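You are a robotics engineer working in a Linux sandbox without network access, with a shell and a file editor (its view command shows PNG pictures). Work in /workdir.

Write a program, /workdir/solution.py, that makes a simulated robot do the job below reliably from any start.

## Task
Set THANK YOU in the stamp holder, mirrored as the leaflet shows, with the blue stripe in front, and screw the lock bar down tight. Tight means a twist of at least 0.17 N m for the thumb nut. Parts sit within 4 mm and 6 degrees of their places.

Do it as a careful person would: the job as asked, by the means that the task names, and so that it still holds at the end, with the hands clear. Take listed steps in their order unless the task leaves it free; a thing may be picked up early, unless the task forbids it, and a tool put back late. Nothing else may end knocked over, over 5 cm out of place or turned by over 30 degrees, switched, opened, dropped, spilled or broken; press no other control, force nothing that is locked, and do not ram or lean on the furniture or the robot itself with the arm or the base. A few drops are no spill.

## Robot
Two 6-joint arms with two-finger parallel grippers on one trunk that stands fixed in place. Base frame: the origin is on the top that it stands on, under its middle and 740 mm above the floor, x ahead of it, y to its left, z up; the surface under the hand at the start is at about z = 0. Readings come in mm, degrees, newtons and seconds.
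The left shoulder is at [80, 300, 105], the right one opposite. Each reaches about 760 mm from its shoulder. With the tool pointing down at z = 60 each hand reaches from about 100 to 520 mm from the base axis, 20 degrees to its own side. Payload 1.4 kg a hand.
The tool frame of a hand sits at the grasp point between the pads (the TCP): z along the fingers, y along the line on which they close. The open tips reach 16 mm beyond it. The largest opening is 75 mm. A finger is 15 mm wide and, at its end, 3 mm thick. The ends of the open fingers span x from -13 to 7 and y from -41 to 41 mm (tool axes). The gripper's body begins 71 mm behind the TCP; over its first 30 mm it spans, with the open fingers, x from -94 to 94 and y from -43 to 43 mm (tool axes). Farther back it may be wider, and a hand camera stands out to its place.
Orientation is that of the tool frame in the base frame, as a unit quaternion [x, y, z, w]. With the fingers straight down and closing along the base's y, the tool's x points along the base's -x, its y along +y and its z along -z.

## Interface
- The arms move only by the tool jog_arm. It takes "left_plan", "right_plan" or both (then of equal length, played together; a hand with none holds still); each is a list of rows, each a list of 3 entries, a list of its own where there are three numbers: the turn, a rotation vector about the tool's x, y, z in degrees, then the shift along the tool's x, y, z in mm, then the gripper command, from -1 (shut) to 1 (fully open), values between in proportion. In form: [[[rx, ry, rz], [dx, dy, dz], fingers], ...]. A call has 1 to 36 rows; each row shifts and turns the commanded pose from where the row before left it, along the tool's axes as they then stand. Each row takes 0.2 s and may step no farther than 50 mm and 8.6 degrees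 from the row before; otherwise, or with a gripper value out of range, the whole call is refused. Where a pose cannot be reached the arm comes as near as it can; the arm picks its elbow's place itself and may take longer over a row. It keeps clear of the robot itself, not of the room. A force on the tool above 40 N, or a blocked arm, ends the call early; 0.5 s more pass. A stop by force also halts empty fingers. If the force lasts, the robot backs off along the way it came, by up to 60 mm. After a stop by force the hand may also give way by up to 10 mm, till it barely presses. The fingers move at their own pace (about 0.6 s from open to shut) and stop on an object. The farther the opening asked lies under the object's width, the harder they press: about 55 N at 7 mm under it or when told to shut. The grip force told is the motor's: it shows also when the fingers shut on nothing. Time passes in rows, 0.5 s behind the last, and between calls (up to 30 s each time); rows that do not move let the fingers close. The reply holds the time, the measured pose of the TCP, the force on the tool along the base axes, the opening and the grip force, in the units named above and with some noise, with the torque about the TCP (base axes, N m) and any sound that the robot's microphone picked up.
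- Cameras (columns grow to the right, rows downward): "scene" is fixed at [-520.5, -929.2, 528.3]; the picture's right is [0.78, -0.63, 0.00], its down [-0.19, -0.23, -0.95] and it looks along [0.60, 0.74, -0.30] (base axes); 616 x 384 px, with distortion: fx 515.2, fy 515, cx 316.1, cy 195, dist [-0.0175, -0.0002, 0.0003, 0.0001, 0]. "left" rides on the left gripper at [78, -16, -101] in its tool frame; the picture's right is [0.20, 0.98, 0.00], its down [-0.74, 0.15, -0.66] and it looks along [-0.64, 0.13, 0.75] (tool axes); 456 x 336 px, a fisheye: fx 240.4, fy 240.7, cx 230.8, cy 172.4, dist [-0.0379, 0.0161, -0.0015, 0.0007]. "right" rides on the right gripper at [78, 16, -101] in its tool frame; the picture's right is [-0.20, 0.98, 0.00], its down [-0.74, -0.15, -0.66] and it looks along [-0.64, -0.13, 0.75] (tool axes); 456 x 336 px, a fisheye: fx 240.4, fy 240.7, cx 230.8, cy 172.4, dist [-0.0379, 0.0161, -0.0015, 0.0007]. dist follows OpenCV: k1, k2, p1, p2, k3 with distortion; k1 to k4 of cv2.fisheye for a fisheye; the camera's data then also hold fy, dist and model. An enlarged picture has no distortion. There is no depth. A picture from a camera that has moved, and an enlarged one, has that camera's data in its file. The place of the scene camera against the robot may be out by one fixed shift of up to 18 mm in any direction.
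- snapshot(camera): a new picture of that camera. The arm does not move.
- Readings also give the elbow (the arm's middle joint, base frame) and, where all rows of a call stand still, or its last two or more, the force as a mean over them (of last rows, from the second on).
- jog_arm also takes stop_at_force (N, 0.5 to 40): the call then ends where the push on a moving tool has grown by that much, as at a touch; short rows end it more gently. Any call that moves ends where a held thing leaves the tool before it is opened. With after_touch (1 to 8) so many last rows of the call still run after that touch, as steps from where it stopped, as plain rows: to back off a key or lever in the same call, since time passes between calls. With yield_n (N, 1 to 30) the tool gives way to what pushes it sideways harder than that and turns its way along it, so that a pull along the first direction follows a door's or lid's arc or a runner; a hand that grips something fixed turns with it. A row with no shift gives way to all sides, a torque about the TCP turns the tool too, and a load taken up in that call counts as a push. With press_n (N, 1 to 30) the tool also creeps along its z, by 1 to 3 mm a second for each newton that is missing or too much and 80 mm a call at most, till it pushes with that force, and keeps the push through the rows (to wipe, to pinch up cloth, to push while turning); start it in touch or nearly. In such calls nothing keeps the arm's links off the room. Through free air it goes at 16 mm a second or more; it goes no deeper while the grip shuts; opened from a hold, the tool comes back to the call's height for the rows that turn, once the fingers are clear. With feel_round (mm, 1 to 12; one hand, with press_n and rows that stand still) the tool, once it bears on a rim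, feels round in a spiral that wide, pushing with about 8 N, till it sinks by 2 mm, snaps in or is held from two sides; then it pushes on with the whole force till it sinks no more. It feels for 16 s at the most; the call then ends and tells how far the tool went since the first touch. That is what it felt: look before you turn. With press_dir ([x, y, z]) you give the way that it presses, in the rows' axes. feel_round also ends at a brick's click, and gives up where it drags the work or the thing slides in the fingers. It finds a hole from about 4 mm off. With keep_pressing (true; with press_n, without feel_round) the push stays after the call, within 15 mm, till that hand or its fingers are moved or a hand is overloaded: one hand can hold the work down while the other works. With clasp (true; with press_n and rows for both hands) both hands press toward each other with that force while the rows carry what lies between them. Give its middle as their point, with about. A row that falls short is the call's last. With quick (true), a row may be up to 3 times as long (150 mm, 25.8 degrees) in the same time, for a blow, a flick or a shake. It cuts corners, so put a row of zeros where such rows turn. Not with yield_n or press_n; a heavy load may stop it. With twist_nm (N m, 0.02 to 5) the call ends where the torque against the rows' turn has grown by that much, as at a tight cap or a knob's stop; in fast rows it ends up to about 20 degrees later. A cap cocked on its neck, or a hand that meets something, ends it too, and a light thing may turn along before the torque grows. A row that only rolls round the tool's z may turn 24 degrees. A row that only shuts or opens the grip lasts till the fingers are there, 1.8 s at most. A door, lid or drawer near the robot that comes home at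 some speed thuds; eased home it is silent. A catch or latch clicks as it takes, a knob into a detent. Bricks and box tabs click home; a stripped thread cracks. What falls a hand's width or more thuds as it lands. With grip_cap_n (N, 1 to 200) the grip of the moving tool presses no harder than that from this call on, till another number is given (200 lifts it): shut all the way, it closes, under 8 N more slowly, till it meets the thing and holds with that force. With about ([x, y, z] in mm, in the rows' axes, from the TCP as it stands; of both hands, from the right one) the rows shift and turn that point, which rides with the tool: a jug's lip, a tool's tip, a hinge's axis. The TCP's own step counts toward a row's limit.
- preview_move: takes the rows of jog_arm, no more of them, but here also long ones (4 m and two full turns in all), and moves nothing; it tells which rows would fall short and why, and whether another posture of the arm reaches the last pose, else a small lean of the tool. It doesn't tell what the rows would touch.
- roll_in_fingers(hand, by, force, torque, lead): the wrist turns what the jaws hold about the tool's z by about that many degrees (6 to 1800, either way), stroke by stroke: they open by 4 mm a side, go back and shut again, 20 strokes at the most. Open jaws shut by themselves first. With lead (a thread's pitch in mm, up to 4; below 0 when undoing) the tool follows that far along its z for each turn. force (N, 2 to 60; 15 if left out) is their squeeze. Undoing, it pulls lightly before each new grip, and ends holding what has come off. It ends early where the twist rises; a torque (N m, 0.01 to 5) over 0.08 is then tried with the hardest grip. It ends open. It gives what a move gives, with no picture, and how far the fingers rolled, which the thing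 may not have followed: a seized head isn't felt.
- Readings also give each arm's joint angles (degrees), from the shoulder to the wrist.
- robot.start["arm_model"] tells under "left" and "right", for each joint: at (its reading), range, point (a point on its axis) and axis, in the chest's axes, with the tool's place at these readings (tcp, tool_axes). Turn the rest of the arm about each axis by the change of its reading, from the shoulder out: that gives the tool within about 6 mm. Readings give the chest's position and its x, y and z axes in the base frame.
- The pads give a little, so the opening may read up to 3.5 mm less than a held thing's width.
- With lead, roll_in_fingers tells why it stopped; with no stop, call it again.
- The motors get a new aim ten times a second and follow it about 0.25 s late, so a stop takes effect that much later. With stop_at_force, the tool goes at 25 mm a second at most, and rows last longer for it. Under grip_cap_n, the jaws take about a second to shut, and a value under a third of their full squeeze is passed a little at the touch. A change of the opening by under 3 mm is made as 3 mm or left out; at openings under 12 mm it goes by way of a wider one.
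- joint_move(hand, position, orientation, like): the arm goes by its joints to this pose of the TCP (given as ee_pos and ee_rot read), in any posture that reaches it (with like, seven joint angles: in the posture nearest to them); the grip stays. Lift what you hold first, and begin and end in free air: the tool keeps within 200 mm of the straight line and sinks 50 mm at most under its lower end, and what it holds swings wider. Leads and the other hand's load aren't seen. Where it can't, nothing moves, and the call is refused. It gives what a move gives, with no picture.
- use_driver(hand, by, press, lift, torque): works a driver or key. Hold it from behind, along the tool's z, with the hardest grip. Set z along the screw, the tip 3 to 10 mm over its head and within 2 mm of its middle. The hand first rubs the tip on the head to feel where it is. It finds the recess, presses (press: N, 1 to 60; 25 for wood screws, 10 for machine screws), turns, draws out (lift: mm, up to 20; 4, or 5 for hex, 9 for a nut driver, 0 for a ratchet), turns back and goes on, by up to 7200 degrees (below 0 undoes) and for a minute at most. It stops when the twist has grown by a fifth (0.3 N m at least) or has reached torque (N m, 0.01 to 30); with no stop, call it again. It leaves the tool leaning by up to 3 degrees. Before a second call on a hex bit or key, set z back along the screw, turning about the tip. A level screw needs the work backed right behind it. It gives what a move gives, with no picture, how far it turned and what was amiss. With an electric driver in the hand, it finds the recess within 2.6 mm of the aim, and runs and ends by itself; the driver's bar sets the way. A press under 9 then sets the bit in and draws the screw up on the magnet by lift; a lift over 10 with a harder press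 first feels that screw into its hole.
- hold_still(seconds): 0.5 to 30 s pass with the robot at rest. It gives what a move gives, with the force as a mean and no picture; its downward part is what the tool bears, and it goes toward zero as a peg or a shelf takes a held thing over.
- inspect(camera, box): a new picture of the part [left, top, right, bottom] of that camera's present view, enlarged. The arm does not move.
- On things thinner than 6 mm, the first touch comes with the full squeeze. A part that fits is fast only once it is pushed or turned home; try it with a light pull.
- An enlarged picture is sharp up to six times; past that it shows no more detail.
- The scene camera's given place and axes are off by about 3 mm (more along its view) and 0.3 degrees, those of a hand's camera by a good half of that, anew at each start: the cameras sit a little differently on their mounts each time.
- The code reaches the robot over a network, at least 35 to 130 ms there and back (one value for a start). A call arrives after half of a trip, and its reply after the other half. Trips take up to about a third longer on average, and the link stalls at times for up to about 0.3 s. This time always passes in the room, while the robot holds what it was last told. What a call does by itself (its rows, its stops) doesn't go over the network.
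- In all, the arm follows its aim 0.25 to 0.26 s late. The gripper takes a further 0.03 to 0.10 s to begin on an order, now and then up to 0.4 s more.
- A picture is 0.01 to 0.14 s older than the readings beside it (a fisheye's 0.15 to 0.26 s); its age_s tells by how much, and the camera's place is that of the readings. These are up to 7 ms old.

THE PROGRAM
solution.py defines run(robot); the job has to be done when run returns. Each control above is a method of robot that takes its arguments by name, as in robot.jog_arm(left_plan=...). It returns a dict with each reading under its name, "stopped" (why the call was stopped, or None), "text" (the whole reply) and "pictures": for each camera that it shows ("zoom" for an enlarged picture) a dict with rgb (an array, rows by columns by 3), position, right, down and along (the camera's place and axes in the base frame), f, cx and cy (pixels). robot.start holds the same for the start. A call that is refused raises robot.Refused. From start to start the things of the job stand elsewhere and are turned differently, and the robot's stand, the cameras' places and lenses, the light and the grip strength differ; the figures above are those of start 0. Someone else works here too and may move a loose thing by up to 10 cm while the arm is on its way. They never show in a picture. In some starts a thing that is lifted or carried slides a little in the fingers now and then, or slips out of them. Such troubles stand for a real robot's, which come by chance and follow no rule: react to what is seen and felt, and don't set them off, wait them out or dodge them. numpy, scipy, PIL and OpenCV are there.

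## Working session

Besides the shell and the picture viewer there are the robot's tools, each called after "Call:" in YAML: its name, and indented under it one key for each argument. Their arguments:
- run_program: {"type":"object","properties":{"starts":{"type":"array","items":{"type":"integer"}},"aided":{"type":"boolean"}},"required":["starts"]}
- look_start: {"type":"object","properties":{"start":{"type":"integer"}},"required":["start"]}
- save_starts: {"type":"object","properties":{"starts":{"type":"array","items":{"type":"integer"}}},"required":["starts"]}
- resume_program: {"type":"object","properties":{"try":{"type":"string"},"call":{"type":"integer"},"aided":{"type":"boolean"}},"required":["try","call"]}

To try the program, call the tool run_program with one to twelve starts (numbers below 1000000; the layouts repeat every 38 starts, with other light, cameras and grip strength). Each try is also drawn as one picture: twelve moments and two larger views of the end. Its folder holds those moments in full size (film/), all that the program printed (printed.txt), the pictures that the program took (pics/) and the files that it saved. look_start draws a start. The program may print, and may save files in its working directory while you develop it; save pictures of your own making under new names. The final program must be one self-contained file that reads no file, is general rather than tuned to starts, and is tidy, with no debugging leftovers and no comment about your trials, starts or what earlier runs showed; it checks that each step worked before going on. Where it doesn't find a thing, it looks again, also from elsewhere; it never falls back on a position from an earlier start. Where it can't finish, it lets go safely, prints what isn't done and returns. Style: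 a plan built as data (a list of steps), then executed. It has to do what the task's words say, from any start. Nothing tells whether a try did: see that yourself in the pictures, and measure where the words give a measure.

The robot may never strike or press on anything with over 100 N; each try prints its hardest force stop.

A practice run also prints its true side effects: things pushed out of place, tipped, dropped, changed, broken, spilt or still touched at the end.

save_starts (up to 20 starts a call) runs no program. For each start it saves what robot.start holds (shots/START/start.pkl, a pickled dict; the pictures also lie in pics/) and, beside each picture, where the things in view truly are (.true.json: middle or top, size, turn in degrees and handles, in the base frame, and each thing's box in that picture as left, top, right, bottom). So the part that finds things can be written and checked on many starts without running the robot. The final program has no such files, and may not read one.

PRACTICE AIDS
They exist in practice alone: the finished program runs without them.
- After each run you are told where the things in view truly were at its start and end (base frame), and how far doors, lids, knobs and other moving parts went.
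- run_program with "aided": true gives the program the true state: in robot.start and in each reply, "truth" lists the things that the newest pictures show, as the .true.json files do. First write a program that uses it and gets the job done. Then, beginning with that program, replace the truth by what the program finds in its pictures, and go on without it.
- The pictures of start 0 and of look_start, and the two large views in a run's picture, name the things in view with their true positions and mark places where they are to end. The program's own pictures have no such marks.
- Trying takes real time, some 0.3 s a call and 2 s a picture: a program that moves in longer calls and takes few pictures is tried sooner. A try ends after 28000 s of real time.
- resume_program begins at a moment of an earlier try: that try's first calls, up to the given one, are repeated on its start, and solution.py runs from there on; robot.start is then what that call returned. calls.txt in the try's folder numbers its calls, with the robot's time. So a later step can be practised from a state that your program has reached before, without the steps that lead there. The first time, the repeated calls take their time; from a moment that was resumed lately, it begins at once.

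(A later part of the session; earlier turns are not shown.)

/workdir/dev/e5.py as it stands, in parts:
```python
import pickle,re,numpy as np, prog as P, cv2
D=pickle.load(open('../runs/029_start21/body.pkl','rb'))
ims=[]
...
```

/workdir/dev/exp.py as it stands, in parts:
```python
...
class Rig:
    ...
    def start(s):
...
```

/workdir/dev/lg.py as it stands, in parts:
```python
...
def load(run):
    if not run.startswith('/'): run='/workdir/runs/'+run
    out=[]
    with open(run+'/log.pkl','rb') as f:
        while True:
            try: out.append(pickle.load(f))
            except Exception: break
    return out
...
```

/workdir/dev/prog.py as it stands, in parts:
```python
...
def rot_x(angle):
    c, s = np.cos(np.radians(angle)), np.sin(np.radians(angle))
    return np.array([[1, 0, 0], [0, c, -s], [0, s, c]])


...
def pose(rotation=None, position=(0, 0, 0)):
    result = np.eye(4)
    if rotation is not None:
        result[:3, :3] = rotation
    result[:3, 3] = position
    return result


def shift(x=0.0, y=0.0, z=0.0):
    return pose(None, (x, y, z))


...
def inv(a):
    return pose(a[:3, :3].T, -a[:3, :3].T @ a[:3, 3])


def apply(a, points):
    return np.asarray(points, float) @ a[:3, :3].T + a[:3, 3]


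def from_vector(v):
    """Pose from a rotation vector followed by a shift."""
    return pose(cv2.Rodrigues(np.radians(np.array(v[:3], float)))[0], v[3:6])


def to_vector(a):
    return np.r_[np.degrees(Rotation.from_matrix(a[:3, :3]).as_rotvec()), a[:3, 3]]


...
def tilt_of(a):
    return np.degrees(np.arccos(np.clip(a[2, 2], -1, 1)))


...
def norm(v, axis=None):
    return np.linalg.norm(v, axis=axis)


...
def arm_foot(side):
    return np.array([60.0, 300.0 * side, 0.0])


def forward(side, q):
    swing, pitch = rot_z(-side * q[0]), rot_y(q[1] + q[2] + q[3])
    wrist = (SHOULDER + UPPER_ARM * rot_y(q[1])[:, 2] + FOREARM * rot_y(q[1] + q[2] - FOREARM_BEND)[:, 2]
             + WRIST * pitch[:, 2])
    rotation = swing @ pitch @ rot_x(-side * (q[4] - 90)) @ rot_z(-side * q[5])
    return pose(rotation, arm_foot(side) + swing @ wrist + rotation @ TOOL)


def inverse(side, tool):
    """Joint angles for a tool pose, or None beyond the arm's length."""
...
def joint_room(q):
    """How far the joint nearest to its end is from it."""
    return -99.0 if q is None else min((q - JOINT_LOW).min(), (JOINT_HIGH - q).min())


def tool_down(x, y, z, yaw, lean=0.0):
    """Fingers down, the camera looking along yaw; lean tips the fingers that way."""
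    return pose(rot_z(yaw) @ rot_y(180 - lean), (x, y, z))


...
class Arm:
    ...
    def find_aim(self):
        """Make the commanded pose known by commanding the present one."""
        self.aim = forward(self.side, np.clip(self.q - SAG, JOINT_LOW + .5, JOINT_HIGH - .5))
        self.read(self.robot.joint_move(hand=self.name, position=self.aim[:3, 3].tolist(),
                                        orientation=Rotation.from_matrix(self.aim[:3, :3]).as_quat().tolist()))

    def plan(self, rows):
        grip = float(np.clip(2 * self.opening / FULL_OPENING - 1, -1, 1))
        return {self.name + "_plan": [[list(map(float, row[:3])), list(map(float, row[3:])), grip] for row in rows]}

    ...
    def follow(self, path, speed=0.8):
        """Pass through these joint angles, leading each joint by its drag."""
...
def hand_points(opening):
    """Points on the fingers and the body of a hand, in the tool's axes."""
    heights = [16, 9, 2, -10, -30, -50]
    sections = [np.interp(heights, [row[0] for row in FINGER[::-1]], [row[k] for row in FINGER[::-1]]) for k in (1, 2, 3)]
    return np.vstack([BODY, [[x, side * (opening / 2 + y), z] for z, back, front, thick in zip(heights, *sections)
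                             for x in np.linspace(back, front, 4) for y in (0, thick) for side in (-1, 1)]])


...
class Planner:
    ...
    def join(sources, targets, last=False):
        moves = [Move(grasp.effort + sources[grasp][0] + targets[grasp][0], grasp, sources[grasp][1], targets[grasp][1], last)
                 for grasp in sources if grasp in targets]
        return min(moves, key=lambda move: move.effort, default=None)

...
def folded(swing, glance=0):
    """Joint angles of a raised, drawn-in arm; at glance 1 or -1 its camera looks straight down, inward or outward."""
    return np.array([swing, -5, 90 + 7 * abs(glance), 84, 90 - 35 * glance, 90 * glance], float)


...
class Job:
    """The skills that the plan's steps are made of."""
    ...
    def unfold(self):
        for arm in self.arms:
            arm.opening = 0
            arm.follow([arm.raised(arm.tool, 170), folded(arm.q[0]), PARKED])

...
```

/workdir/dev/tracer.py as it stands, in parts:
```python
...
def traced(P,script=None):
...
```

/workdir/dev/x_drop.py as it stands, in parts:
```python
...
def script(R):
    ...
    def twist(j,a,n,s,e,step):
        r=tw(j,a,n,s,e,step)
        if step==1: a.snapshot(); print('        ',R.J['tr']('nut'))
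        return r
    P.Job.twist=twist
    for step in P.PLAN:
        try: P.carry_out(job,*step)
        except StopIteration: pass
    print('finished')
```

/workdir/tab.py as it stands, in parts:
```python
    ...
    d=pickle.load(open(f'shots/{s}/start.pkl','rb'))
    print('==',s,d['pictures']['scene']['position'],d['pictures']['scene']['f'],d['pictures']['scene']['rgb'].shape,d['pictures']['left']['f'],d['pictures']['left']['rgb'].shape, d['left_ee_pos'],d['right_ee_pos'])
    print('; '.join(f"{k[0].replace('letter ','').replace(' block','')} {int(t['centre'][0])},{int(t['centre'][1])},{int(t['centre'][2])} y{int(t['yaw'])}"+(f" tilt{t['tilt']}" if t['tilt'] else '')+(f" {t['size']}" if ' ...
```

View /tmp/a.png

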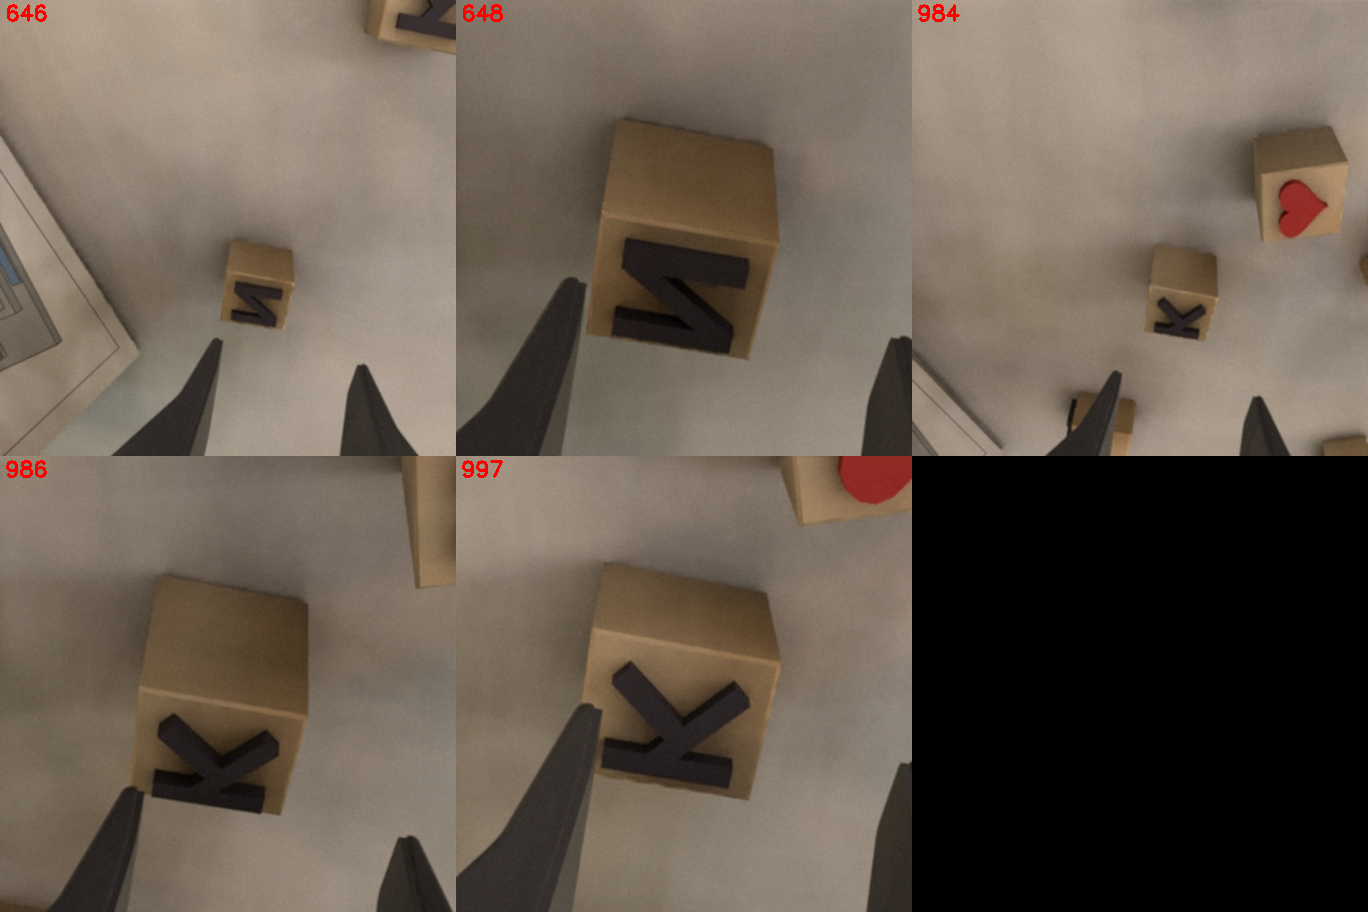

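```bash
cd /workdir/dev && cat > leads.py <<'E'
import sys; sys.path.insert(0,'/workdir/dev')
import numpy as np, lg, prog as P
from scipy.spatial.transform import Rotation
np.set_printoptions(precision=1,suppress=True,linewidth=200)
def leads(run,hand):
    L=lg.load(run); side=P.SIDES[hand]; aim=None; out=[]
    for i,(n,k,r,_) in enumerate(L):
        if n=='joint_move' and k['hand']==hand: aim=P.pose(Rotation.from_quat(k['orientation']).as_matrix(),k['position'])
        elif n=='jog_arm' and hand+'_plan' in k and aim is not None:
            for row in k[hand+'_plan']: aim=aim@P.from_vector(np.r_[row[0],row[1]])
            if r['stopped'] or 'out of reach' in r['text'] or 'press_n' in k: aim=None; continue
        else: continue
        q=np.delete(r[hand+'_joint angles'],2); a=P.inverse(side,aim)
        out.append((i,n,r['clock'],a+P.SAG-q if a is not None else np.zeros(6),np.array(r[hand+'_ee_pos']),r['text'].split('\n')[0][:90],len(k.get(hand+'_plan',[]))))
    return out
if __name__=='__main__':
    for o in leads(sys.argv[1],sys.argv[2]):
        if int(sys.argv[3])<=o[0]<=int(sys.argv[4]): print(*o)
E
python leads.py 030_start9 left 370 660 | cut -c1-170
```

```text
370 jog_arm 303.6 [-0.6 -0.2 -0.  -0.2 -0.1 -0.4] [-1.2 85.6 94.9] clock: 303.6 11
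372 jog_arm 305.4 [-0.1  0.1  0.1 -0.5  0.1  0.2] [-1.5 85.2 64.5] clock: 305.4 5
373 jog_arm 306.2 [-0.4  0.  -0.  -0.  -0.  -0.1] [-1.2 85.3 64.5] clock: 306.2 1
375 jog_arm 313.2 [ 0.  -0.1  0.7 -0.9  0.4 -0.4] [-5.9 86.1 40.8] clock: 313.2 31
376 jog_arm 314.0 [-0.4 -0.  -0.   0.  -0.   0.1] [-5.3 86.3 40.9] clock: 314.0 1
377 jog_arm 317.6 [ 0.1 -0.5  0.5 -0.7  0.5 -0.3] [-5.5 86.6 38.7] clock: 317.6 15
378 jog_arm 318.4 [ 0.2 -0.  -0.   0.   0.   0.1] [-6.1 86.9 38.6] clock: 318.4 1
381 joint_move 321.1 [ 0.1 -0.  -0.1  0.1  0.1 -0.1] [-5.5 85.8 39.8] clock: 321.1 0
382 jog_arm 323.1 [ 0.5  0.2  0.3  0.1  0.1 -0. ] [-5.5 85.2 86.8] clock: 323.1 7
385 jog_arm 331.7 [-0.4  1.3 -1.6  0.7 -1.   1.5] [274.1 378.7 211. ] clock: 331.7 36
386 jog_arm 333.9 [-0.2 -0.4  0.7 -0.5 -0.1  0.2] [255.  438.1 206.5] clock: 333.9 8
411 jog_arm 340.5 [ 0.3 -0.3  0.6 -0.5 -0.1  0.1] [255.9 436.5 206.4] clock: 340.5 4
443 jog_arm 348.5 [-0.3 -0.2  0.5 -0.5 -0.1 -0. ] [254.9 437.2 206.2] clock: 348.5 4
461 jog_arm 353.9 [-0.3 -0.2  0.4 -0.2 -0.1 -0. ] [255.4 437.7 205.8] clock: 353.9 4
481 jog_arm 366.0 [ 0.1 -0.7  1.3  0.5  1.1 -1.9] [ 38.7  84.4 219. ] clock: 366.0 36
482 jog_arm 368.8 [-0.2  0.7 -0.3 -0.7 -0.1  0.1] [ 1.  87.7 97.1] clock: 368.8 11
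484 jog_arm 370.6 [-0.5 -0.2  0.  -0.4 -0.2 -0.1] [-1.7 85.4 64.1] clock: 370.6 5
486 jog_arm 377.6 [-0.1 -0.9  0.6 -0.5  0.5 -0.3] [-6.6 85.8 38.3] clock: 377.6 31
487 jog_arm 378.4 [-0.4 -0.  -0.  -0.  -0.   0.1] [-6.4 86.1 38.2] clock: 378.4 1
488 jog_arm 382.0 [ 0.3 -0.1  0.1 -0.9  1.2 -0.5] [-5.  89.7 38.5] clock: 382.0 15
489 jog_arm 385.6 [ 0.2 -0.1  0.  -0.7  1.2 -0.7] [-6.  89.3 38.4] clock: 385.6 15
491 jog_arm 388.6 [ 0.3 -0.2  0.4 -0.4  0.4  0.1] [-5.9 91.2 85.4] clock: 388.6 7
492 jog_arm 391.3 [ 0.3 -0.3  0.  -0.6  0.4  0. ] [-4.5 94.1 84.5] clock: 391.3 7
495 jog_arm 399.3 [-1.   1.6 -0.8  0.3 -2.1  0.8] [272.4 377.7 215.4] clock: 399.3 36
496 jog_arm 401.5 [-0.5  0.4  0.7 -0.8 -1.4 -0.2] [251.2 438.6 209.2] clock: 401.5 8
529 jog_arm 410.4 [-0.2  0.4  0.7 -0.8 -1.3  0. ] [250.5 439.4 209.4] clock: 410.4 4
554 jog_arm 417.2 [ 0.4  0.5  0.4 -0.7 -1.2  0. ] [251.5 438.  208.3] clock: 417.2 4
579 jog_arm 423.8 [ 0.3  0.5  0.4 -0.6 -1.2  0. ] [252.  437.9 208.1] clock: 423.8 4
598 jog_arm 435.8 [ 1.6 -1.6  1.9  0.   2.4 -1. ] [ 15.4  85.3 221.4] clock: 435.8 36
599 jog_arm 438.0 [-0.4 -1.8  0.9 -0.5  0.8 -0.6] [-4.1 85.3 92.9] clock: 438.0 8
601 jog_arm 439.7 [-0.  -1.   0.7 -0.7  0.6  0. ] [-3.2 85.6 62.7] clock: 439.7 5
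602 jog_arm 440.5 [-0.3  0.1  0.  -0.   0.2  0.1] [-3.4 86.4 62.6] clock: 440.5 1
604 jog_arm 447.1 [ 0.  -0.9  0.5 -0.9  1.1 -0.6] [-5.9 89.9 36.3] clock: 447.1 29
605 jog_arm 447.9 [-0.3  0.   0.1 -0.1  0.1 -0. ] [-5.8 90.6 36.1] clock: 447.9 1
606 jog_arm 451.5 [ 0.5 -0.1  0.1 -1.1  1.4 -0.7] [-4.2 91.3 37.3] clock: 451.5 15
607 jog_arm 455.1 [ 0.2 -0.   0.1 -0.9  1.3 -0.7] [-4.9 90.7 37.3] clock: 455.1 15
609 jog_arm 458.9 [ 0.2 -0.5  0.4 -0.5  0.8  0. ] [-5.3 93.5 84.8] clock: 458.9 11
610 jog_arm 460.9 [ 0.3 -0.1  0.6 -0.8  0.6  0. ] [-6.1 95.5 86.9] clock: 460.9 7
613 jog_arm 468.9 [-1.3  1.4 -0.7  0.2 -2.6  0.6] [273.5 377.9 216.2] clock: 468.9 36
614 jog_arm 471.1 [-0.6  0.4  1.3 -1.2 -1.7 -0.4] [250.8 438.8 211.7] clock: 471.1 8
645 jog_arm 531.8 [ 0.2  0.9 -1.3 -0.  -1.4  0.1] [397.4 247.6  87.7] clock: 531.8 11
647 jog_arm 533.6 [ 0.4  1.  -0.8 -0.3 -1.2  0.1] [400.4 248.1  58.9] clock: 533.6 5
649 jog_arm 541.0 [ 0.8  0.4 -0.5 -0.2 -1.5 -0. ] [401.8 252.2  32. ] clock: 541.0 33
650 jog_arm 544.6 [ 0.6  0.  -0.1 -0.3 -1.4 -0. ] [403.3 251.7  32.2] clock: 544.6 15
651 jog_arm 548.2 [ 0.5 -0.   0.  -0.6 -1.5  0.1] [402.3 252.   32.8] clock: 548.2 15
653 jog_arm 551.2 [ 0.3 -0.1 -0.4 -0.2 -1.2 -0. ] [399.9 256.6  75.1] clock: 551.2 7
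654 jog_arm 553.2 [ 0.3 -0.1 -0.1 -0.6 -0.9 -0. ] [396.4 260.   76.5] clock: 553.2 7
656 jog_arm 561.1 [-0.2  1.2  0.6 -2.5 -2.  -1. ] [404.  255.1  93.1] clock: 561.1 36
657 jog_arm 562.3 [-0.1  0.3 -0.2 -0.7 -1.3 -0.1] [408.2 254.2  93.7] clock: 562.3 3
658 jog_arm 563.1 [-0.3  0.   0.1 -0.2 -0.3  0. ] [407.8 256.6  94.2] clock: 563.1 1
```

```bash
cd /workdir && ls runs/030_start9/film shots/9 shots/9/pics && python - <<'E'
import cv2,glob,numpy as np
ims=[cv2.imread(glob.glob(f'/workdir/shots/{s}/pics/*scene.png')[0]) for s in (8,9,3,28)]
ims=[cv2.resize(i,(616,384)) for i in ims]
cv2.imwrite('/tmp/a.png',np.vstack([np.hstack(ims[:2]),np.hstack(ims[2:])]))
E
```

```text
runs/030_start9/film:
00_0s.png
01_78s.png
02_146s.png
03_304s.png
04_471s.png
05_817s.png
06_1012s.png
07_1386s.png
08_1708s.png
09_2340s.png
10_2741s.png
11_3205s.png

shots/9:
pics
start.pkl

shots/9/pics:
000_left.json
000_left.png
000_left.true.json
000_right.json
000_right.png
000_right.true.json
000_scene.json
000_scene.png
000_scene.true.json
```

View /tmp/a.png

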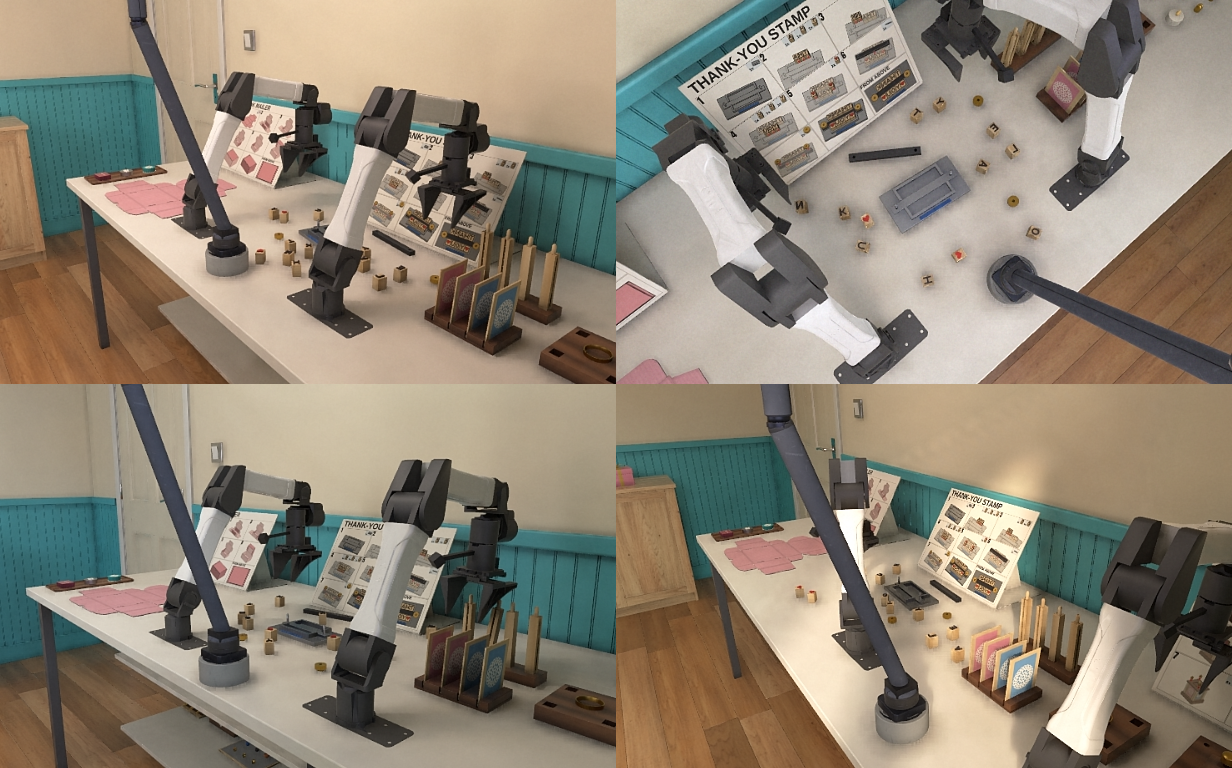

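```bash
cd /workdir/dev && cat > /tmp/t1.py <<'E'
import sys; sys.path.insert(0,'/workdir/dev')
import numpy as np, lg, collections,re
L=lg.load('030_start9')
for i in (163,164,172,185,186,259,260): 
    if L[i][0]=='preview_move': print(i,len(list(L[i][1].values())[0]),repr(L[i][2]['text'][:900]))
c=collections.Counter()
for s in (9,8,3,5,6,7,10,13,21,47):
    for n,k,r,_ in lg.load('030_start%d'%s):
        if n=='preview_move':
            for m in set(re.findall(r'would meet [^;)]*',r['text'])): c[s,m]+=1
print(c)
E
python /tmp/t1.py
```

```text
163 32 "right hand would fall short: row 31, 32 (row 31: the arm would meet the robot's body; short by 29.0 mm and 1.0 degrees; another posture of the arm reaches the last pose)"
164 32 "right hand would fall short: row 31 (row 31: the arm would meet the robot's body; short by 32.0 mm and 1.0 degrees; another posture of the arm reaches the last pose)"
172 32 "left hand would fall short: row 29, 30, 31, 32 (row 29: the arm would meet the robot's body; short by 19.0 mm and 8.0 degrees; no clear posture reaches the last pose from here)"
185 32 "left hand would fall short: row 31, 32 (row 31: the arm would meet the robot's body; short by 13.0 mm and 1.0 degrees; another posture of the arm reaches the last pose)"
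186 32 "left hand would fall short: row 31 (row 31: the arm would meet the robot's body; short by 21.0 mm and 1.0 degrees; another posture of the arm reaches the last pose)"
259 32 "left hand would fall short: row 31, 32 (row 31: the arm would meet the robot's body; short by 61.0 mm and 4.0 degrees; no clear posture reaches the last pose from here)"
260 32 "left hand would fall short: row 31, 32 (row 31: the arm would meet the robot's body; short by 59.0 mm and 4.0 degrees; no clear posture reaches the last pose from here)"
Counter({(8, "would meet the robot's body"): 1120, (9, "would meet the robot's body"): 339, (21, "would meet the robot's body"): 53, (13, "would meet the robot's body"): 19, (6, "would meet the robot's body"): 14, (13, 'would meet the other arm'): 7, (21, 'would meet the other arm'): 7, (47, "would meet the robot's body"): 7, (10, "would meet the robot's body"): 3})
```

```bash
cd /workdir/dev && cat > /tmp/t1.py <<'E'
import json,glob,numpy as np
for s in range(38):
    T={}
    for f in glob.glob(f'/workdir/shots/{s}/pics/*.true.json'):
        d=json.load(open(f)); d=d if isinstance(d,list) else d.get('things',d)
        for t in d:
            if 'centre' in t and any(w in t['name'] for w in ('block','nut','bar','holder')): T[(t['name'],tuple(t['centre']))]=t
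    o=[]
    for (n,c),t in T.items():
        c=np.array(c[:2]); dp=np.linalg.norm(c); df=min(np.linalg.norm(c-(60,300)),np.linalg.norm(c-(60,-300)))
        n=n.replace('letter ','').replace(' block','').replace('thumb ','')
        if n in 'vel': continue
        if dp<115 or df<135: o.append('%s(%d,%d)%s'%(n,*c,'p%d'%dp if dp<115 else 'f%d'%df))
    h=[t for (n,c),t in T.items() if 'holder' in n]
    print(s,len(T),'H(%d,%d,%d)'%(*h[0]['centre'][:2],h[0]['yaw']) if h else '',' '.join(o))
E
python /tmp/t1.py
```

```text
0 15 H(281,-29,-105) nut(62,-64)p89
1 15 H(368,20,96) h(154,246)f108
2 15 H(331,49,-81) 
3 14 H(309,106,-90) 
4 14 H(294,5,-93) 
5 15 H(336,10,-90) o(47,-94)p105
6 14 H(258,47,-89) k(127,183)f134 o(99,-46)p109 nut(25,-79)p82
7 15 H(339,-2,-97) 
8 15 H(292,-26,-100) heart(78,-23)p81
9 15 H(261,19,-97) o(43,-104)p112
10 15 H(333,-20,-87) 
11 15 H(337,-3,-86) 
12 15 H(352,41,-98) 
13 15 H(352,47,-84) 
14 14 H(236,10,-90) o(83,-77)p113
15 15 H(345,6,-92) 
16 16 H(345,94,-91) 
17 15 H(341,32,-92) 
18 15 H(315,69,89) h(134,294)f74
19 14 H(227,4,-90) t(47,92)p103 a(88,-34)p94
20 15 H(363,42,-81) heart(100,4)p100
21 15 H(286,-40,-90) y(102,-41)p109
22 15 H(338,8,102) 
23 14 H(236,-54,-90) t(94,42)p102
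24 15 H(357,35,-87) 
25 15 H(348,-4,-95) 
26 14 H(278,41,-93) n(78,49)p92 k(152,218)f123
27 15 H(318,-30,-87) a(137,-191)f133
28 15 H(321,482,85) 
29 15 H(345,4,-85) 
30 15 H(363,23,85) 
31 15 H(331,37,-1) t(133,-203)f121
32 15 H(323,-5,-93) 
33 15 H(335,39,-82) 
34 15 H(274,-11,-164) t(56,176)f124
35 16 H(334,32,-112) nut(114,-12)p114
36 14 H(351,-18,-90) heart(163,240)f119
37 15 H(336,10,-90) 
```

```bash
cd /workdir/dev && cat > x_body.py <<'E'
import numpy as np,contextlib,pickle,re
import prog as P
def script(R):
    job=P.Job(R); job.unfold()
    rnd=np.random.default_rng(int(abs(R.start['left_ee_pos'][2]*1000+R.start['right_ee_pos'][0]*77)))
    out=[]
    for arm in job.arms:
        arm.follow([P.folded(20)]); arm.find_aim(); side=arm.side; n=0
        while n<230:
            foot=rnd.random()<.3
            yaw=rnd.uniform(0,360); lean=rnd.choice([-30,-20,-10,0,0,10,10,20,30,40]); tilt=rnd.choice([0,0,0,0,-25,25,-12,12])
            z=rnd.choice([21,33,33,33,33,58,90,130])
            c=P.arm_foot(side)[:2] if foot else np.zeros(2)
            a=np.radians(rnd.uniform(-120,120)) if not foot else np.radians(rnd.uniform(-100,60))*side
            u=np.array([np.cos(a),np.sin(a)])
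            rs=np.linspace(190,45,30)
            poses=[P.tool_down(*(c+r*u),z,yaw,lean)@P.pose(P.rot_x(tilt)) for r in rs]
            qs=[P.inverse(side,p) for p in poses]
            ok=[P.joint_room(q)>1 for q in qs]
            m=ok.index(False) if False in ok else 30
            if m<12: continue
            n+=1
            hi=P.inverse(side,P.shift(z=40)@poses[0])
            if P.joint_room(hi)<1: hi=qs[0]
            pre=[P.forward(side,q) for q in np.linspace(arm.q,hi,7)[1:]]
            path=pre+poses[:m]
            arm.opening=rnd.choice([32,40,40,40,75])
            rows=[P.to_vector(P.inv(a)@b) for a,b in zip([arm.aim]+path,path)]
            try: t=R.r.preview_move(**arm.plan(rows))['text']
            except R.Refused as e: t='refused '+str(e)
            out.append((side,foot,arm.opening,np.array(path),t))
        arm.follow([P.PARKED])
    pickle.dump(out,open('body.pkl','wb'))
    print('finished')
E
cat > /workdir/solution.py <<'E'
import sys; sys.path.insert(0,'/workdir/dev')
import prog, tracer, x_body
run=tracer.traced(prog,x_body.script)
E
```

```text
(no output)
```

Call:
run_program:
  starts: [0,1,2,3]

```text
start 0: the program ran to its end; ended at 57 s after 473 calls; force stops 0; side effects: none; picture: runs/031_start0/film.png
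truly, at the start (base frame, mm): stamp holder middle [281.0, -29.0, 21.0], turned -105.0 degrees; letter t block middle [376.0, -195.0, 17.0], turned 177.0 degrees; letter h block middle [194.0, 128.0, 17.0], turned -5.0 degrees; letter a block middle [337.0, -156.0, 17.0], turned 85.0 degrees; letter n block middle [267.0, 137.0, 17.0], turned 168.0 degrees; letter k block middle [423.0, 110.0, 17.0], turned 116.0 degrees; heart block middle [161.0, 195.0, 17.0], turned -11.0 degrees; letter y block middle [176.0, 33.0, 17.0], turned -17.0 degrees; letter o block middle [410.0, -335.0, 17.0], turned 3.0 degrees; letter u block middle [241.0, 293.0, 17.0], turned -25.0 degrees; heart block middle [294.0, -188.0, 17.0], turned 23.0 degrees; lock bar middle [392.0, -84.0, 6.0], turned -92.0 degrees; thumb nut middle [62.0, -64.0, 7.0], turned 60.0 degrees; lantern post middle [385.0, -433.0, 80.0], turned 90.0 degrees; letter e block middle [275.0, -295.0, 17.0], turned -87.0 degrees; letter v block middle [275.0, 215.0, 17.0], turned -89.0 degrees
truly, at the end (base frame, mm): stamp holder middle [281.0, -29.0, 21.0], turned -105.0 degrees; letter t block middle [376.0, -195.0, 17.0], turned 177.0 degrees; letter h block middle [194.0, 128.0, 17.0], turned -5.0 degrees; letter a block middle [337.0, -156.0, 17.0], turned 85.0 degrees; letter n block middle [267.0, 137.0, 17.0], turned 168.0 degrees; letter k block middle [423.0, 110.0, 17.0], turned 116.0 degrees; heart block middle [161.0, 195.0, 17.0], turned -11.0 degrees; letter y block middle [176.0, 33.0, 17.0], turned -17.0 degrees; letter o block middle [410.0, -335.0, 17.0], turned 3.0 degrees; letter u block middle [241.0, 293.0, 17.0], turned -25.0 degrees; heart block middle [294.0, -188.0, 17.0], turned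 23.0 degrees; lock bar middle [392.0, -84.0, 6.0], turned -92.0 degrees; thumb nut middle [62.0, -64.0, 7.0], turned 60.0 degrees; doily panel middle [235.0, -461.0, 59.0], turned 0.0 degrees; doily panel middle [235.0, -499.0, 59.0], turned 0.0 degrees; doily panel middle [235.0, -537.0, 59.0], turned 0.0 degrees
truly, parts that move: pink mailer right lid wing turns from 90 (shut) to 0 (open) degrees: 0 at the start, 0 to 0 on the way, 0 at the end
finished

start 1: the program ran to its end; ended at 80 s after 471 calls; force stops 0; side effects: none; picture: runs/031_start1/film.png
truly, at the start (base frame, mm): stamp holder middle [368.0, 20.0, 21.0], turned 96.0 degrees; letter t block middle [231.0, 96.0, 17.0], turned 121.0 degrees; letter h block middle [154.0, 246.0, 17.0], turned -128.0 degrees; letter a block middle [169.0, -11.0, 17.0], turned 137.0 degrees; letter n block middle [326.0, 186.0, 17.0], turned -161.0 degrees; letter k block middle [499.0, 35.0, 17.0], turned 131.0 degrees; heart block middle [471.0, 207.0, 17.0], turned 138.0 degrees; letter y block middle [501.0, -36.0, 17.0], turned -129.0 degrees; letter o block middle [330.0, -285.0, 17.0], turned 110.0 degrees; letter u block middle [381.0, 286.0, 17.0], turned -30.0 degrees; heart block middle [201.0, -108.0, 17.0], turned 169.0 degrees; lock bar middle [455.0, 10.0, 6.0], turned -88.0 degrees; thumb nut middle [404.0, -144.0, 7.0], turned -138.0 degrees; thumb nut middle [476.0, -161.0, 7.0], turned -42.0 degrees; lantern post middle [435.0, -383.0, 80.0], turned 90.0 degrees; letter v block middle [325.0, 265.0, 17.0], turned -89.0 degrees
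truly, at the end (base frame, mm): stamp holder middle [368.0, 20.0, 21.0], turned 96.0 degrees; letter t block middle [231.0, 96.0, 17.0], turned 121.0 degrees; letter h block middle [154.0, 246.0, 17.0], turned -128.0 degrees; letter a block middle [169.0, -11.0, 17.0], turned 137.0 degrees; letter n block middle [326.0, 186.0, 17.0], turned -161.0 degrees; letter k block middle [499.0, 35.0, 17.0], turned 131.0 degrees; heart block middle [471.0, 207.0, 17.0], turned 138.0 degrees; letter y block middle [501.0, -36.0, 17.0], turned -129.0 degrees; letter o block middle [330.0, -285.0, 17.0], turned 110.0 degrees; letter u block middle [381.0, 286.0, 17.0], turned -30.0 degrees; heart block middle [201.0, -108.0, 17.0], turned 169.0 degrees; lock bar middle [455.0, 10.0, 6.0], turned -88.0 degrees; thumb nut middle [404.0, -144.0, 7.0], turned -138.0 degrees; thumb nut middle [476.0, -161.0, 7.0], turned -42.0 degrees; doily panel middle [285.0, -449.0, 59.0], turned 0.0 degrees; doily panel middle [285.0, -411.0, 59.0], turned 0.0 degrees
finished

start 2: the program ran to its end; ended at 53 s after 471 calls; force stops 0; side effects: none; picture: runs/031_start2/film.png
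truly, at the start (base frame, mm): stamp holder middle [331.0, 49.0, 21.0], turned -81.0 degrees; letter t block middle [348.0, -326.0, 17.0], turned 63.0 degrees; letter h block middle [395.0, 299.0, 17.0], turned 131.0 degrees; letter a block middle [392.0, -115.0, 17.0], turned -168.0 degrees; letter n block middle [233.0, -80.0, 17.0], turned -108.0 degrees; letter k block middle [424.0, 151.0, 17.0], turned 38.0 degrees; heart block middle [168.0, 145.0, 17.0], turned -86.0 degrees; letter y block middle [455.0, -190.0, 17.0], turned 177.0 degrees; letter o block middle [149.0, -134.0, 17.0], turned 48.0 degrees; letter u block middle [197.0, -13.0, 17.0], turned -86.0 degrees; heart block middle [200.0, 311.0, 17.0], turned 57.0 degrees; lock bar middle [464.0, -40.0, 6.0], turned 87.0 degrees; thumb nut middle [481.0, 75.0, 7.0], turned 62.0 degrees; thumb nut middle [282.0, -99.0, 7.0], turned 132.0 degrees; lantern post middle [435.0, -383.0, 80.0], turned 90.0 degrees; letter v block middle [325.0, 265.0, 17.0], turned -89.0 degrees
truly, at the end (base frame, mm): stamp holder middle [331.0, 49.0, 21.0], turned -81.0 degrees; letter t block middle [348.0, -326.0, 17.0], turned 63.0 degrees; letter h block middle [395.0, 299.0, 17.0], turned 131.0 degrees; letter a block middle [392.0, -115.0, 17.0], turned -168.0 degrees; letter n block middle [233.0, -80.0, 17.0], turned -108.0 degrees; letter k block middle [424.0, 151.0, 17.0], turned 38.0 degrees; heart block middle [168.0, 145.0, 17.0], turned -86.0 degrees; letter y block middle [455.0, -190.0, 17.0], turned 177.0 degrees; letter o block middle [149.0, -134.0, 17.0], turned 48.0 degrees; letter u block middle [197.0, -13.0, 17.0], turned -86.0 degrees; heart block middle [200.0, 311.0, 17.0], turned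 57.0 degrees; lock bar middle [464.0, -40.0, 6.0], turned 87.0 degrees; thumb nut middle [481.0, 75.0, 7.0], turned 62.0 degrees; thumb nut middle [282.0, -99.0, 7.0], turned 132.0 degrees; doily panel middle [285.0, -449.0, 59.0], turned 0.0 degrees; doily panel middle [285.0, -411.0, 59.0], turned 0.0 degrees
finished

start 3: the program ran to its end; ended at 53 s after 472 calls; force stops 0; side effects: none; picture: runs/031_start3/film.png
truly, at the start (base frame, mm): stamp holder middle [309.0, 106.0, 21.0], turned -90.0 degrees; letter t block middle [427.0, 7.0, 17.0], turned -112.0 degrees; letter h block middle [453.0, 381.0, 17.0], turned 100.0 degrees; letter a block middle [527.0, -131.0, 17.0], turned -157.0 degrees; letter n block middle [254.0, 299.0, 17.0], turned -129.0 degrees; letter k block middle [414.0, 147.0, 17.0], turned -45.0 degrees; heart block middle [216.0, 124.0, 17.0], turned 103.0 degrees; letter y block middle [157.0, 56.0, 17.0], turned 150.0 degrees; letter o block middle [234.0, 245.0, 17.0], turned -7.0 degrees; letter u block middle [371.0, -75.0, 17.0], turned -94.0 degrees; heart block middle [286.0, -25.0, 17.0], turned 6.0 degrees; lock bar middle [478.0, 193.0, 6.0], turned 102.0 degrees; thumb nut middle [169.0, 178.0, 7.0], turned 13.0 degrees; thumb nut middle [171.0, -100.0, 7.0], turned -147.0 degrees; lantern post middle [434.0, -285.0, 80.0], turned 90.0 degrees; lantern post middle [435.0, -341.0, 80.0], turned 90.0 degrees
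truly, at the end (base frame, mm): stamp holder middle [309.0, 106.0, 21.0], turned -90.0 degrees; letter t block middle [427.0, 7.0, 17.0], turned -112.0 degrees; letter h block middle [453.0, 381.0, 17.0], turned 100.0 degrees; letter a block middle [527.0, -131.0, 17.0], turned -157.0 degrees; letter n block middle [254.0, 299.0, 17.0], turned -129.0 degrees; letter k block middle [414.0, 147.0, 17.0], turned -45.0 degrees; heart block middle [216.0, 124.0, 17.0], turned 103.0 degrees; letter y block middle [157.0, 56.0, 17.0], turned 150.0 degrees; letter o block middle [234.0, 245.0, 17.0], turned -7.0 degrees; letter u block middle [371.0, -75.0, 17.0], turned -94.0 degrees; heart block middle [286.0, -25.0, 17.0], turned 6.0 degrees; lock bar middle [478.0, 193.0, 6.0], turned 102.0 degrees; thumb nut middle [169.0, 178.0, 7.0], turned 13.0 degrees; thumb nut middle [171.0, -100.0, 7.0], turned -147.0 degrees; doily panel middle [285.0, -425.0, 59.0], turned 0.0 degrees; doily panel middle [285.0, -387.0, 59.0], turned 0.0 degrees
finished
```

```bash
cd /workdir/dev && cat > bodyfit.py <<'E'
import pickle,re,numpy as np,collections,sys
sys.path.insert(0,'/workdir/dev')
import prog as P
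np.set_printoptions(precision=1,suppress=True,linewidth=200)
def data():
    D=[]
    for s in range(4): D+=pickle.load(open(f'/workdir/runs/031_start{s}/body.pkl','rb'))
    out=[]
    for side,foot,op,path,t in D:
        m=re.search(r'\(row (\d+): ([^;]*); short by ([\d.]+)',t)
        if not m: out.append((side,foot,op,path,None,t[:30])); continue
        out.append((side,foot,op,path,int(m[1])-1,m[2]))
    return out
if __name__=='__main__':
    D=data()
    print(collections.Counter((d[1],d[5],None if d[4] is None else d[4]>=6) for d in D))
    for foot in (False,True):
        r=[np.linalg.norm(d[3][d[4]][:2,3]-(P.arm_foot(d[0])[:2] if foot else 0)) for d in D if d[1]==foot and d[4] and d[4]>6]
        print(foot,np.histogram(r,np.arange(40,200,10))[0])
        r=[np.linalg.norm(d[3][-1][:2,3]-(P.arm_foot(d[0])[:2] if foot else 0)) for d in D if d[1]==foot and d[4] is None]
        print(' free to',np.histogram(r,np.arange(40,200,10))[0])
E
python bodyfit.py
```

```text
Counter({(False, "the arm would meet the robot's body", True): 840, (True, "the arm would meet the robot's body", True): 528, (False, "the arm would meet the robot's body", False): 195, (False, 'every row is in reach', None): 109, (True, 'every row is in reach', None): 71, (False, 'the arm would meet the other arm', False): 57, (True, "the arm would meet the robot's body", False): 39, (False, 'the arm would meet the other arm', True): 1})
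False [ 15 135 123  74  66  50  53  41  44  23  30  20  14  24   7]
 free to [69  1  3  5  4  4  9  3  4  7  0  0  0  0  0]
True [ 1  3 21 45 37 52 65 90 59 41 36 19 16 15  8]
 free to [ 0  0  0  1 18  9 14 14  4 11  0  0  0  0  0]
```

```bash
cd /workdir/dev && cat > /tmp/t2.py <<'E'
import sys; sys.path.insert(0,'/workdir/dev')
from bodyfit import *
import cv2
D=data()
# boundary samples: plot r_boundary against direction of the pole in the tool's axes, for lean 0 tilt 0
rows=[]
for side,foot,op,path,k,t in D:
    if foot or (k is not None and k<7) or 'other' in t: continue
    p=path[k if k else -1]
    if P.tilt_of(p)<179 : continue
    loc=P.apply(P.inv(p),(0,0,p[2,3]))
    rows.append((p[2,3],op,np.degrees(np.arctan2(p[1,3],p[0,3])),np.degrees(np.arctan2(loc[1],loc[0])),np.hypot(*loc[:2]),k is not None,side))
rows=np.array(rows)
for z in (21,33,58,90,130):
    r=rows[rows[:,0]==z]; r=r[np.argsort(r[:,3])]
    print(z,' '.join('%d:%d%s(%d)'%(a[3],a[4],'' if a[5] else 'f',a[2]) for a in r if a[1]<70))
E
python /tmp/t2.py
```

```text
21 -170:125(-21) -145:119(-61) -118:74(-8) -81:65(30) -7:89(29) 10:100f(109) 14:59(-14) 59:60(-44) 89:65(-12) 150:125(27) 161:120(-48) 173:125(-43)
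33 -178:120(-9) -168:124(20) -151:110(-50) -141:104(-5) -138:100(-49) -137:80(-9) -129:79(-34) -106:60(11) -103:59(-54) -98:60(-24) -79:55(26) -59:60(12) -59:135f(14) -51:59(54) -42:60(37) -40:55(-48) -32:80f(-5) -31:59(54) -3:115f(-112) -1:104(43) 3:104(27) 6:135f(-51) 14:79(-44) 21:60(-28) 25:85(42) 32:54(-51) 41:114f(3) 53:60(103) 54:60(14) 56:60(-54) 58:125f(-14) 58:59(29) 86:64(39) 94:65(-49) 95:60(9) 103:65(16) 108:60(-5) 110:60(-14) 111:65(67) 141:95(47) 141:95(41) 150:110(12) 151:109(51) 163:124(22) 179:145(86)
58 -165:105(-3) -119:55(70) -86:49(-35) -77:50(1) -71:55(57) -33:95(49) 6:75(-8) 79:50(43) 95:110(82) 100:50(-28) 133:65(-92) 141:89(43) 163:139(-92) 164:105(30)
90 -166:160(-108) -122:45(86) -87:95(-103) -50:44(41) -29:109f(-93) -18:70(-109) 3:125f(-47) 22:44f(-2) 96:45(-88) 115:45f(0)
130 -107:95(-68) -76:95(-89) -72:45f(21) -28:70(32) -9:100f(-32) 124:45f(-91) 132:45(-92) 168:100(78)
```

```bash
cd /workdir/dev && cat > /tmp/t2.py <<'E'
import sys; sys.path.insert(0,'/workdir/dev')
from bodyfit import *
from scipy.optimize import least_squares
D=data()
S=[]  # pose, side, opening, label(1 blocked), foot
for side,foot,op,path,k,t in D:
    if 'other' in t or (k is not None and k<7): continue
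    if k is None: S.append((path[-1],side,op,0,foot))
    else: S+=[(path[k],side,op,1,foot),(path[k-1],side,op,0,foot)]
T=np.array([s[0] for s in S]); side=np.array([s[1] for s in S]); op=np.array([s[2] for s in S]); lab=np.array([s[3] for s in S]); foot=np.array([s[4] for s in S])
Q=np.array([P.inverse(s[1],s[0]) for s in S])
pickle.dump((T,side,op,lab,foot,Q),open('/tmp/S.pkl','wb'))
def cyl(p,r,h):
    a=np.hypot(p[...,0],p[...,1])-r; b=p[...,2]-h
    return np.hypot(np.maximum(a,0),np.maximum(b,0))+np.minimum(np.maximum(a,b),0)
def cap(p,a,b,r):
    d=b-a; t=np.clip(((p-a)*d).sum(-1)/(d*d).sum(-1),0,1)
    return np.linalg.norm(p-a-t[...,None]*d,axis=-1)-r
def pts(x,m):
    # x: body half-extents
    out=[]
    for o,sd,t in zip(op[m],side[m],T[m]):
        out.append(P.apply(t,hp(o)))
    return np.array(out)
import functools
@functools.lru_cache(None)
def hp(o): return P.hand_points(o)
m=~foot; W=pts(None,m); nb=len(P.BODY)
def dist(x,W): return np.minimum(cyl(W,x[0],x[1]),cap(W,np.array([x[2],0,60]),np.array([x[3],0,460]),x[4]))
def res(x):
    d=dist(x,W).min(1); return np.where(lab[m],d+2.5,d-2.5)*((lab[m]==1)|(d<2.5))
r=least_squares(res,[45,45,0,-100,20],loss='soft_l1',f_scale=3); print(r.x,np.percentile(res(r.x),[1,5,25,50,75,95,99]))
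d=dist(r.x,W); k=d.argmin(1); e=res(r.x)
H=hp(40)
for j in np.unique(k):
    s=(k==j)&(lab[m]==1)
    if s.sum()>5: print(H[j],s.sum(),np.percentile(e[s],[10,50,90]))
E
python /tmp/t2.py
```

```text
[ 31.9  39.   29.9 -82.1   7.7] [-9.6 -7.4 -2.4  0.   2.8 22.2 52.3]
[-94. -47. -71.] 21 [ 1.1 10.9 35.7]
[ -94.  -47. -150.] 18 [ 1.2 11.6 36.9]
[-94. -16. -71.] 40 [ 1.2  9.6 27.6]
[ -94.  -16. -150.] 6 [-1.4  5.2 33.7]
[-94.  16. -71.] 37 [ 3.9  8.5 19.6]
[-94.  47. -71.] 20 [ 4.   8.3 29.7]
[ -94.   47. -150.] 23 [ 1.9  9.6 36.8]
[-70.5 -47.  -71. ] 10 [ 1.9  5.4 16.3]
[ -70.5  -47.  -150. ] 9 [-1.9  0.3  7. ]
[-70.5  47.  -71. ] 9 [-2.   6.1 14.4]
[ -70.5   47.  -150. ] 10 [ 1.3  9.  41. ]
[-47. -47. -71.] 13 [-1.9  1.5  8.2]
[ -47.   47. -150.] 10 [-1.7  9.1 52.1]
[-23.5 -47.  -71. ] 7 [-0.6  2.8  8.1]
[ -23.5  -47.  -150. ] 7 [ 2.6 34.5 56.3]
[-23.5  47.  -71. ] 6 [-0.4  7.1 10.9]
[ -23.5   47.  -150. ] 8 [-1.   3.5 32.1]
[  0. -47. -71.] 14 [-3.4 -2.2  4. ]
[   0.  -47. -150.] 8 [ 5.2 13.6 55.9]
[  0.  47. -71.] 6 [-2.1 -0.3  0.6]
[   0.   47. -150.] 6 [-1.   2.2 34.4]
[ 23.5 -47.  -71. ] 18 [-2.5  1.1  7.3]
[  23.5  -47.  -150. ] 8 [-0.6  2.4  5. ]
[ 23.5  47.  -71. ] 7 [-0.5  3.4  6.7]
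[  23.5   47.  -150. ] 7 [ 1.7  7.7 29.5]
[ 47. -47. -71.] 13 [ 0.6  4.3 28.9]
[  47.  -47. -150.] 7 [-1.4  1.8 46.4]
[ 47. -16. -71.] 7 [-0.3  3.9  5.6]
[ 47.  47. -71.] 7 [ 0.7  6.1 35.5]
[ 70.5 -47.  -71. ] 11 [-1.5  1.  10.8]
[  70.5  -47.  -150. ] 9 [ 0.6  2.7 20. ]
[ 70.5 -16.  -71. ] 11 [ 0.7  5.7 10. ]
[ 70.5  16.  -71. ] 10 [-2.3  2.1  9. ]
[  94.  -47. -150.] 6 [-0.1  3.8 24.3]
[ 94. -16. -71.] 11 [-0.1  1.1  4.5]
[  94.  -16. -150.] 8 [-1.8  7.  12. ]
[ 94.  16. -71.] 8 [-3.5 -1.6  4.2]
[  94.   16. -150.] 16 [-0.4  5.   9.5]
[ 94.  47. -71.] 8 [-4.   1.3  9.7]
[ -7. -23.  16.] 6 [-2.7  3.9 12.5]
[  6. -23.  16.] 8 [-13.4  -1.9   1.5]
[  8. -28. -10.] 6 [-1.9  0.4  4.1]
[-29. -35. -30.] 7 [-2.1  0.8 17.7]
[-29.  35. -30.] 6 [-1.6 -0.5 16.7]
[ 10. -35. -30.] 11 [-1.3 -0.1  5.4]
[ 10.  35. -30.] 6 [-2.8  0.9 24.1]
[-45. -44. -50.] 9 [-0.7  9.6 39.1]
[ -6.3 -44.  -50. ] 7 [-3.7 -1.1  8.5]
[ 13. -44. -50.] 7 [-0.2  1.5  6.8]
[ 13.  44. -50.] 13 [-2.5  1.   8.8]
```

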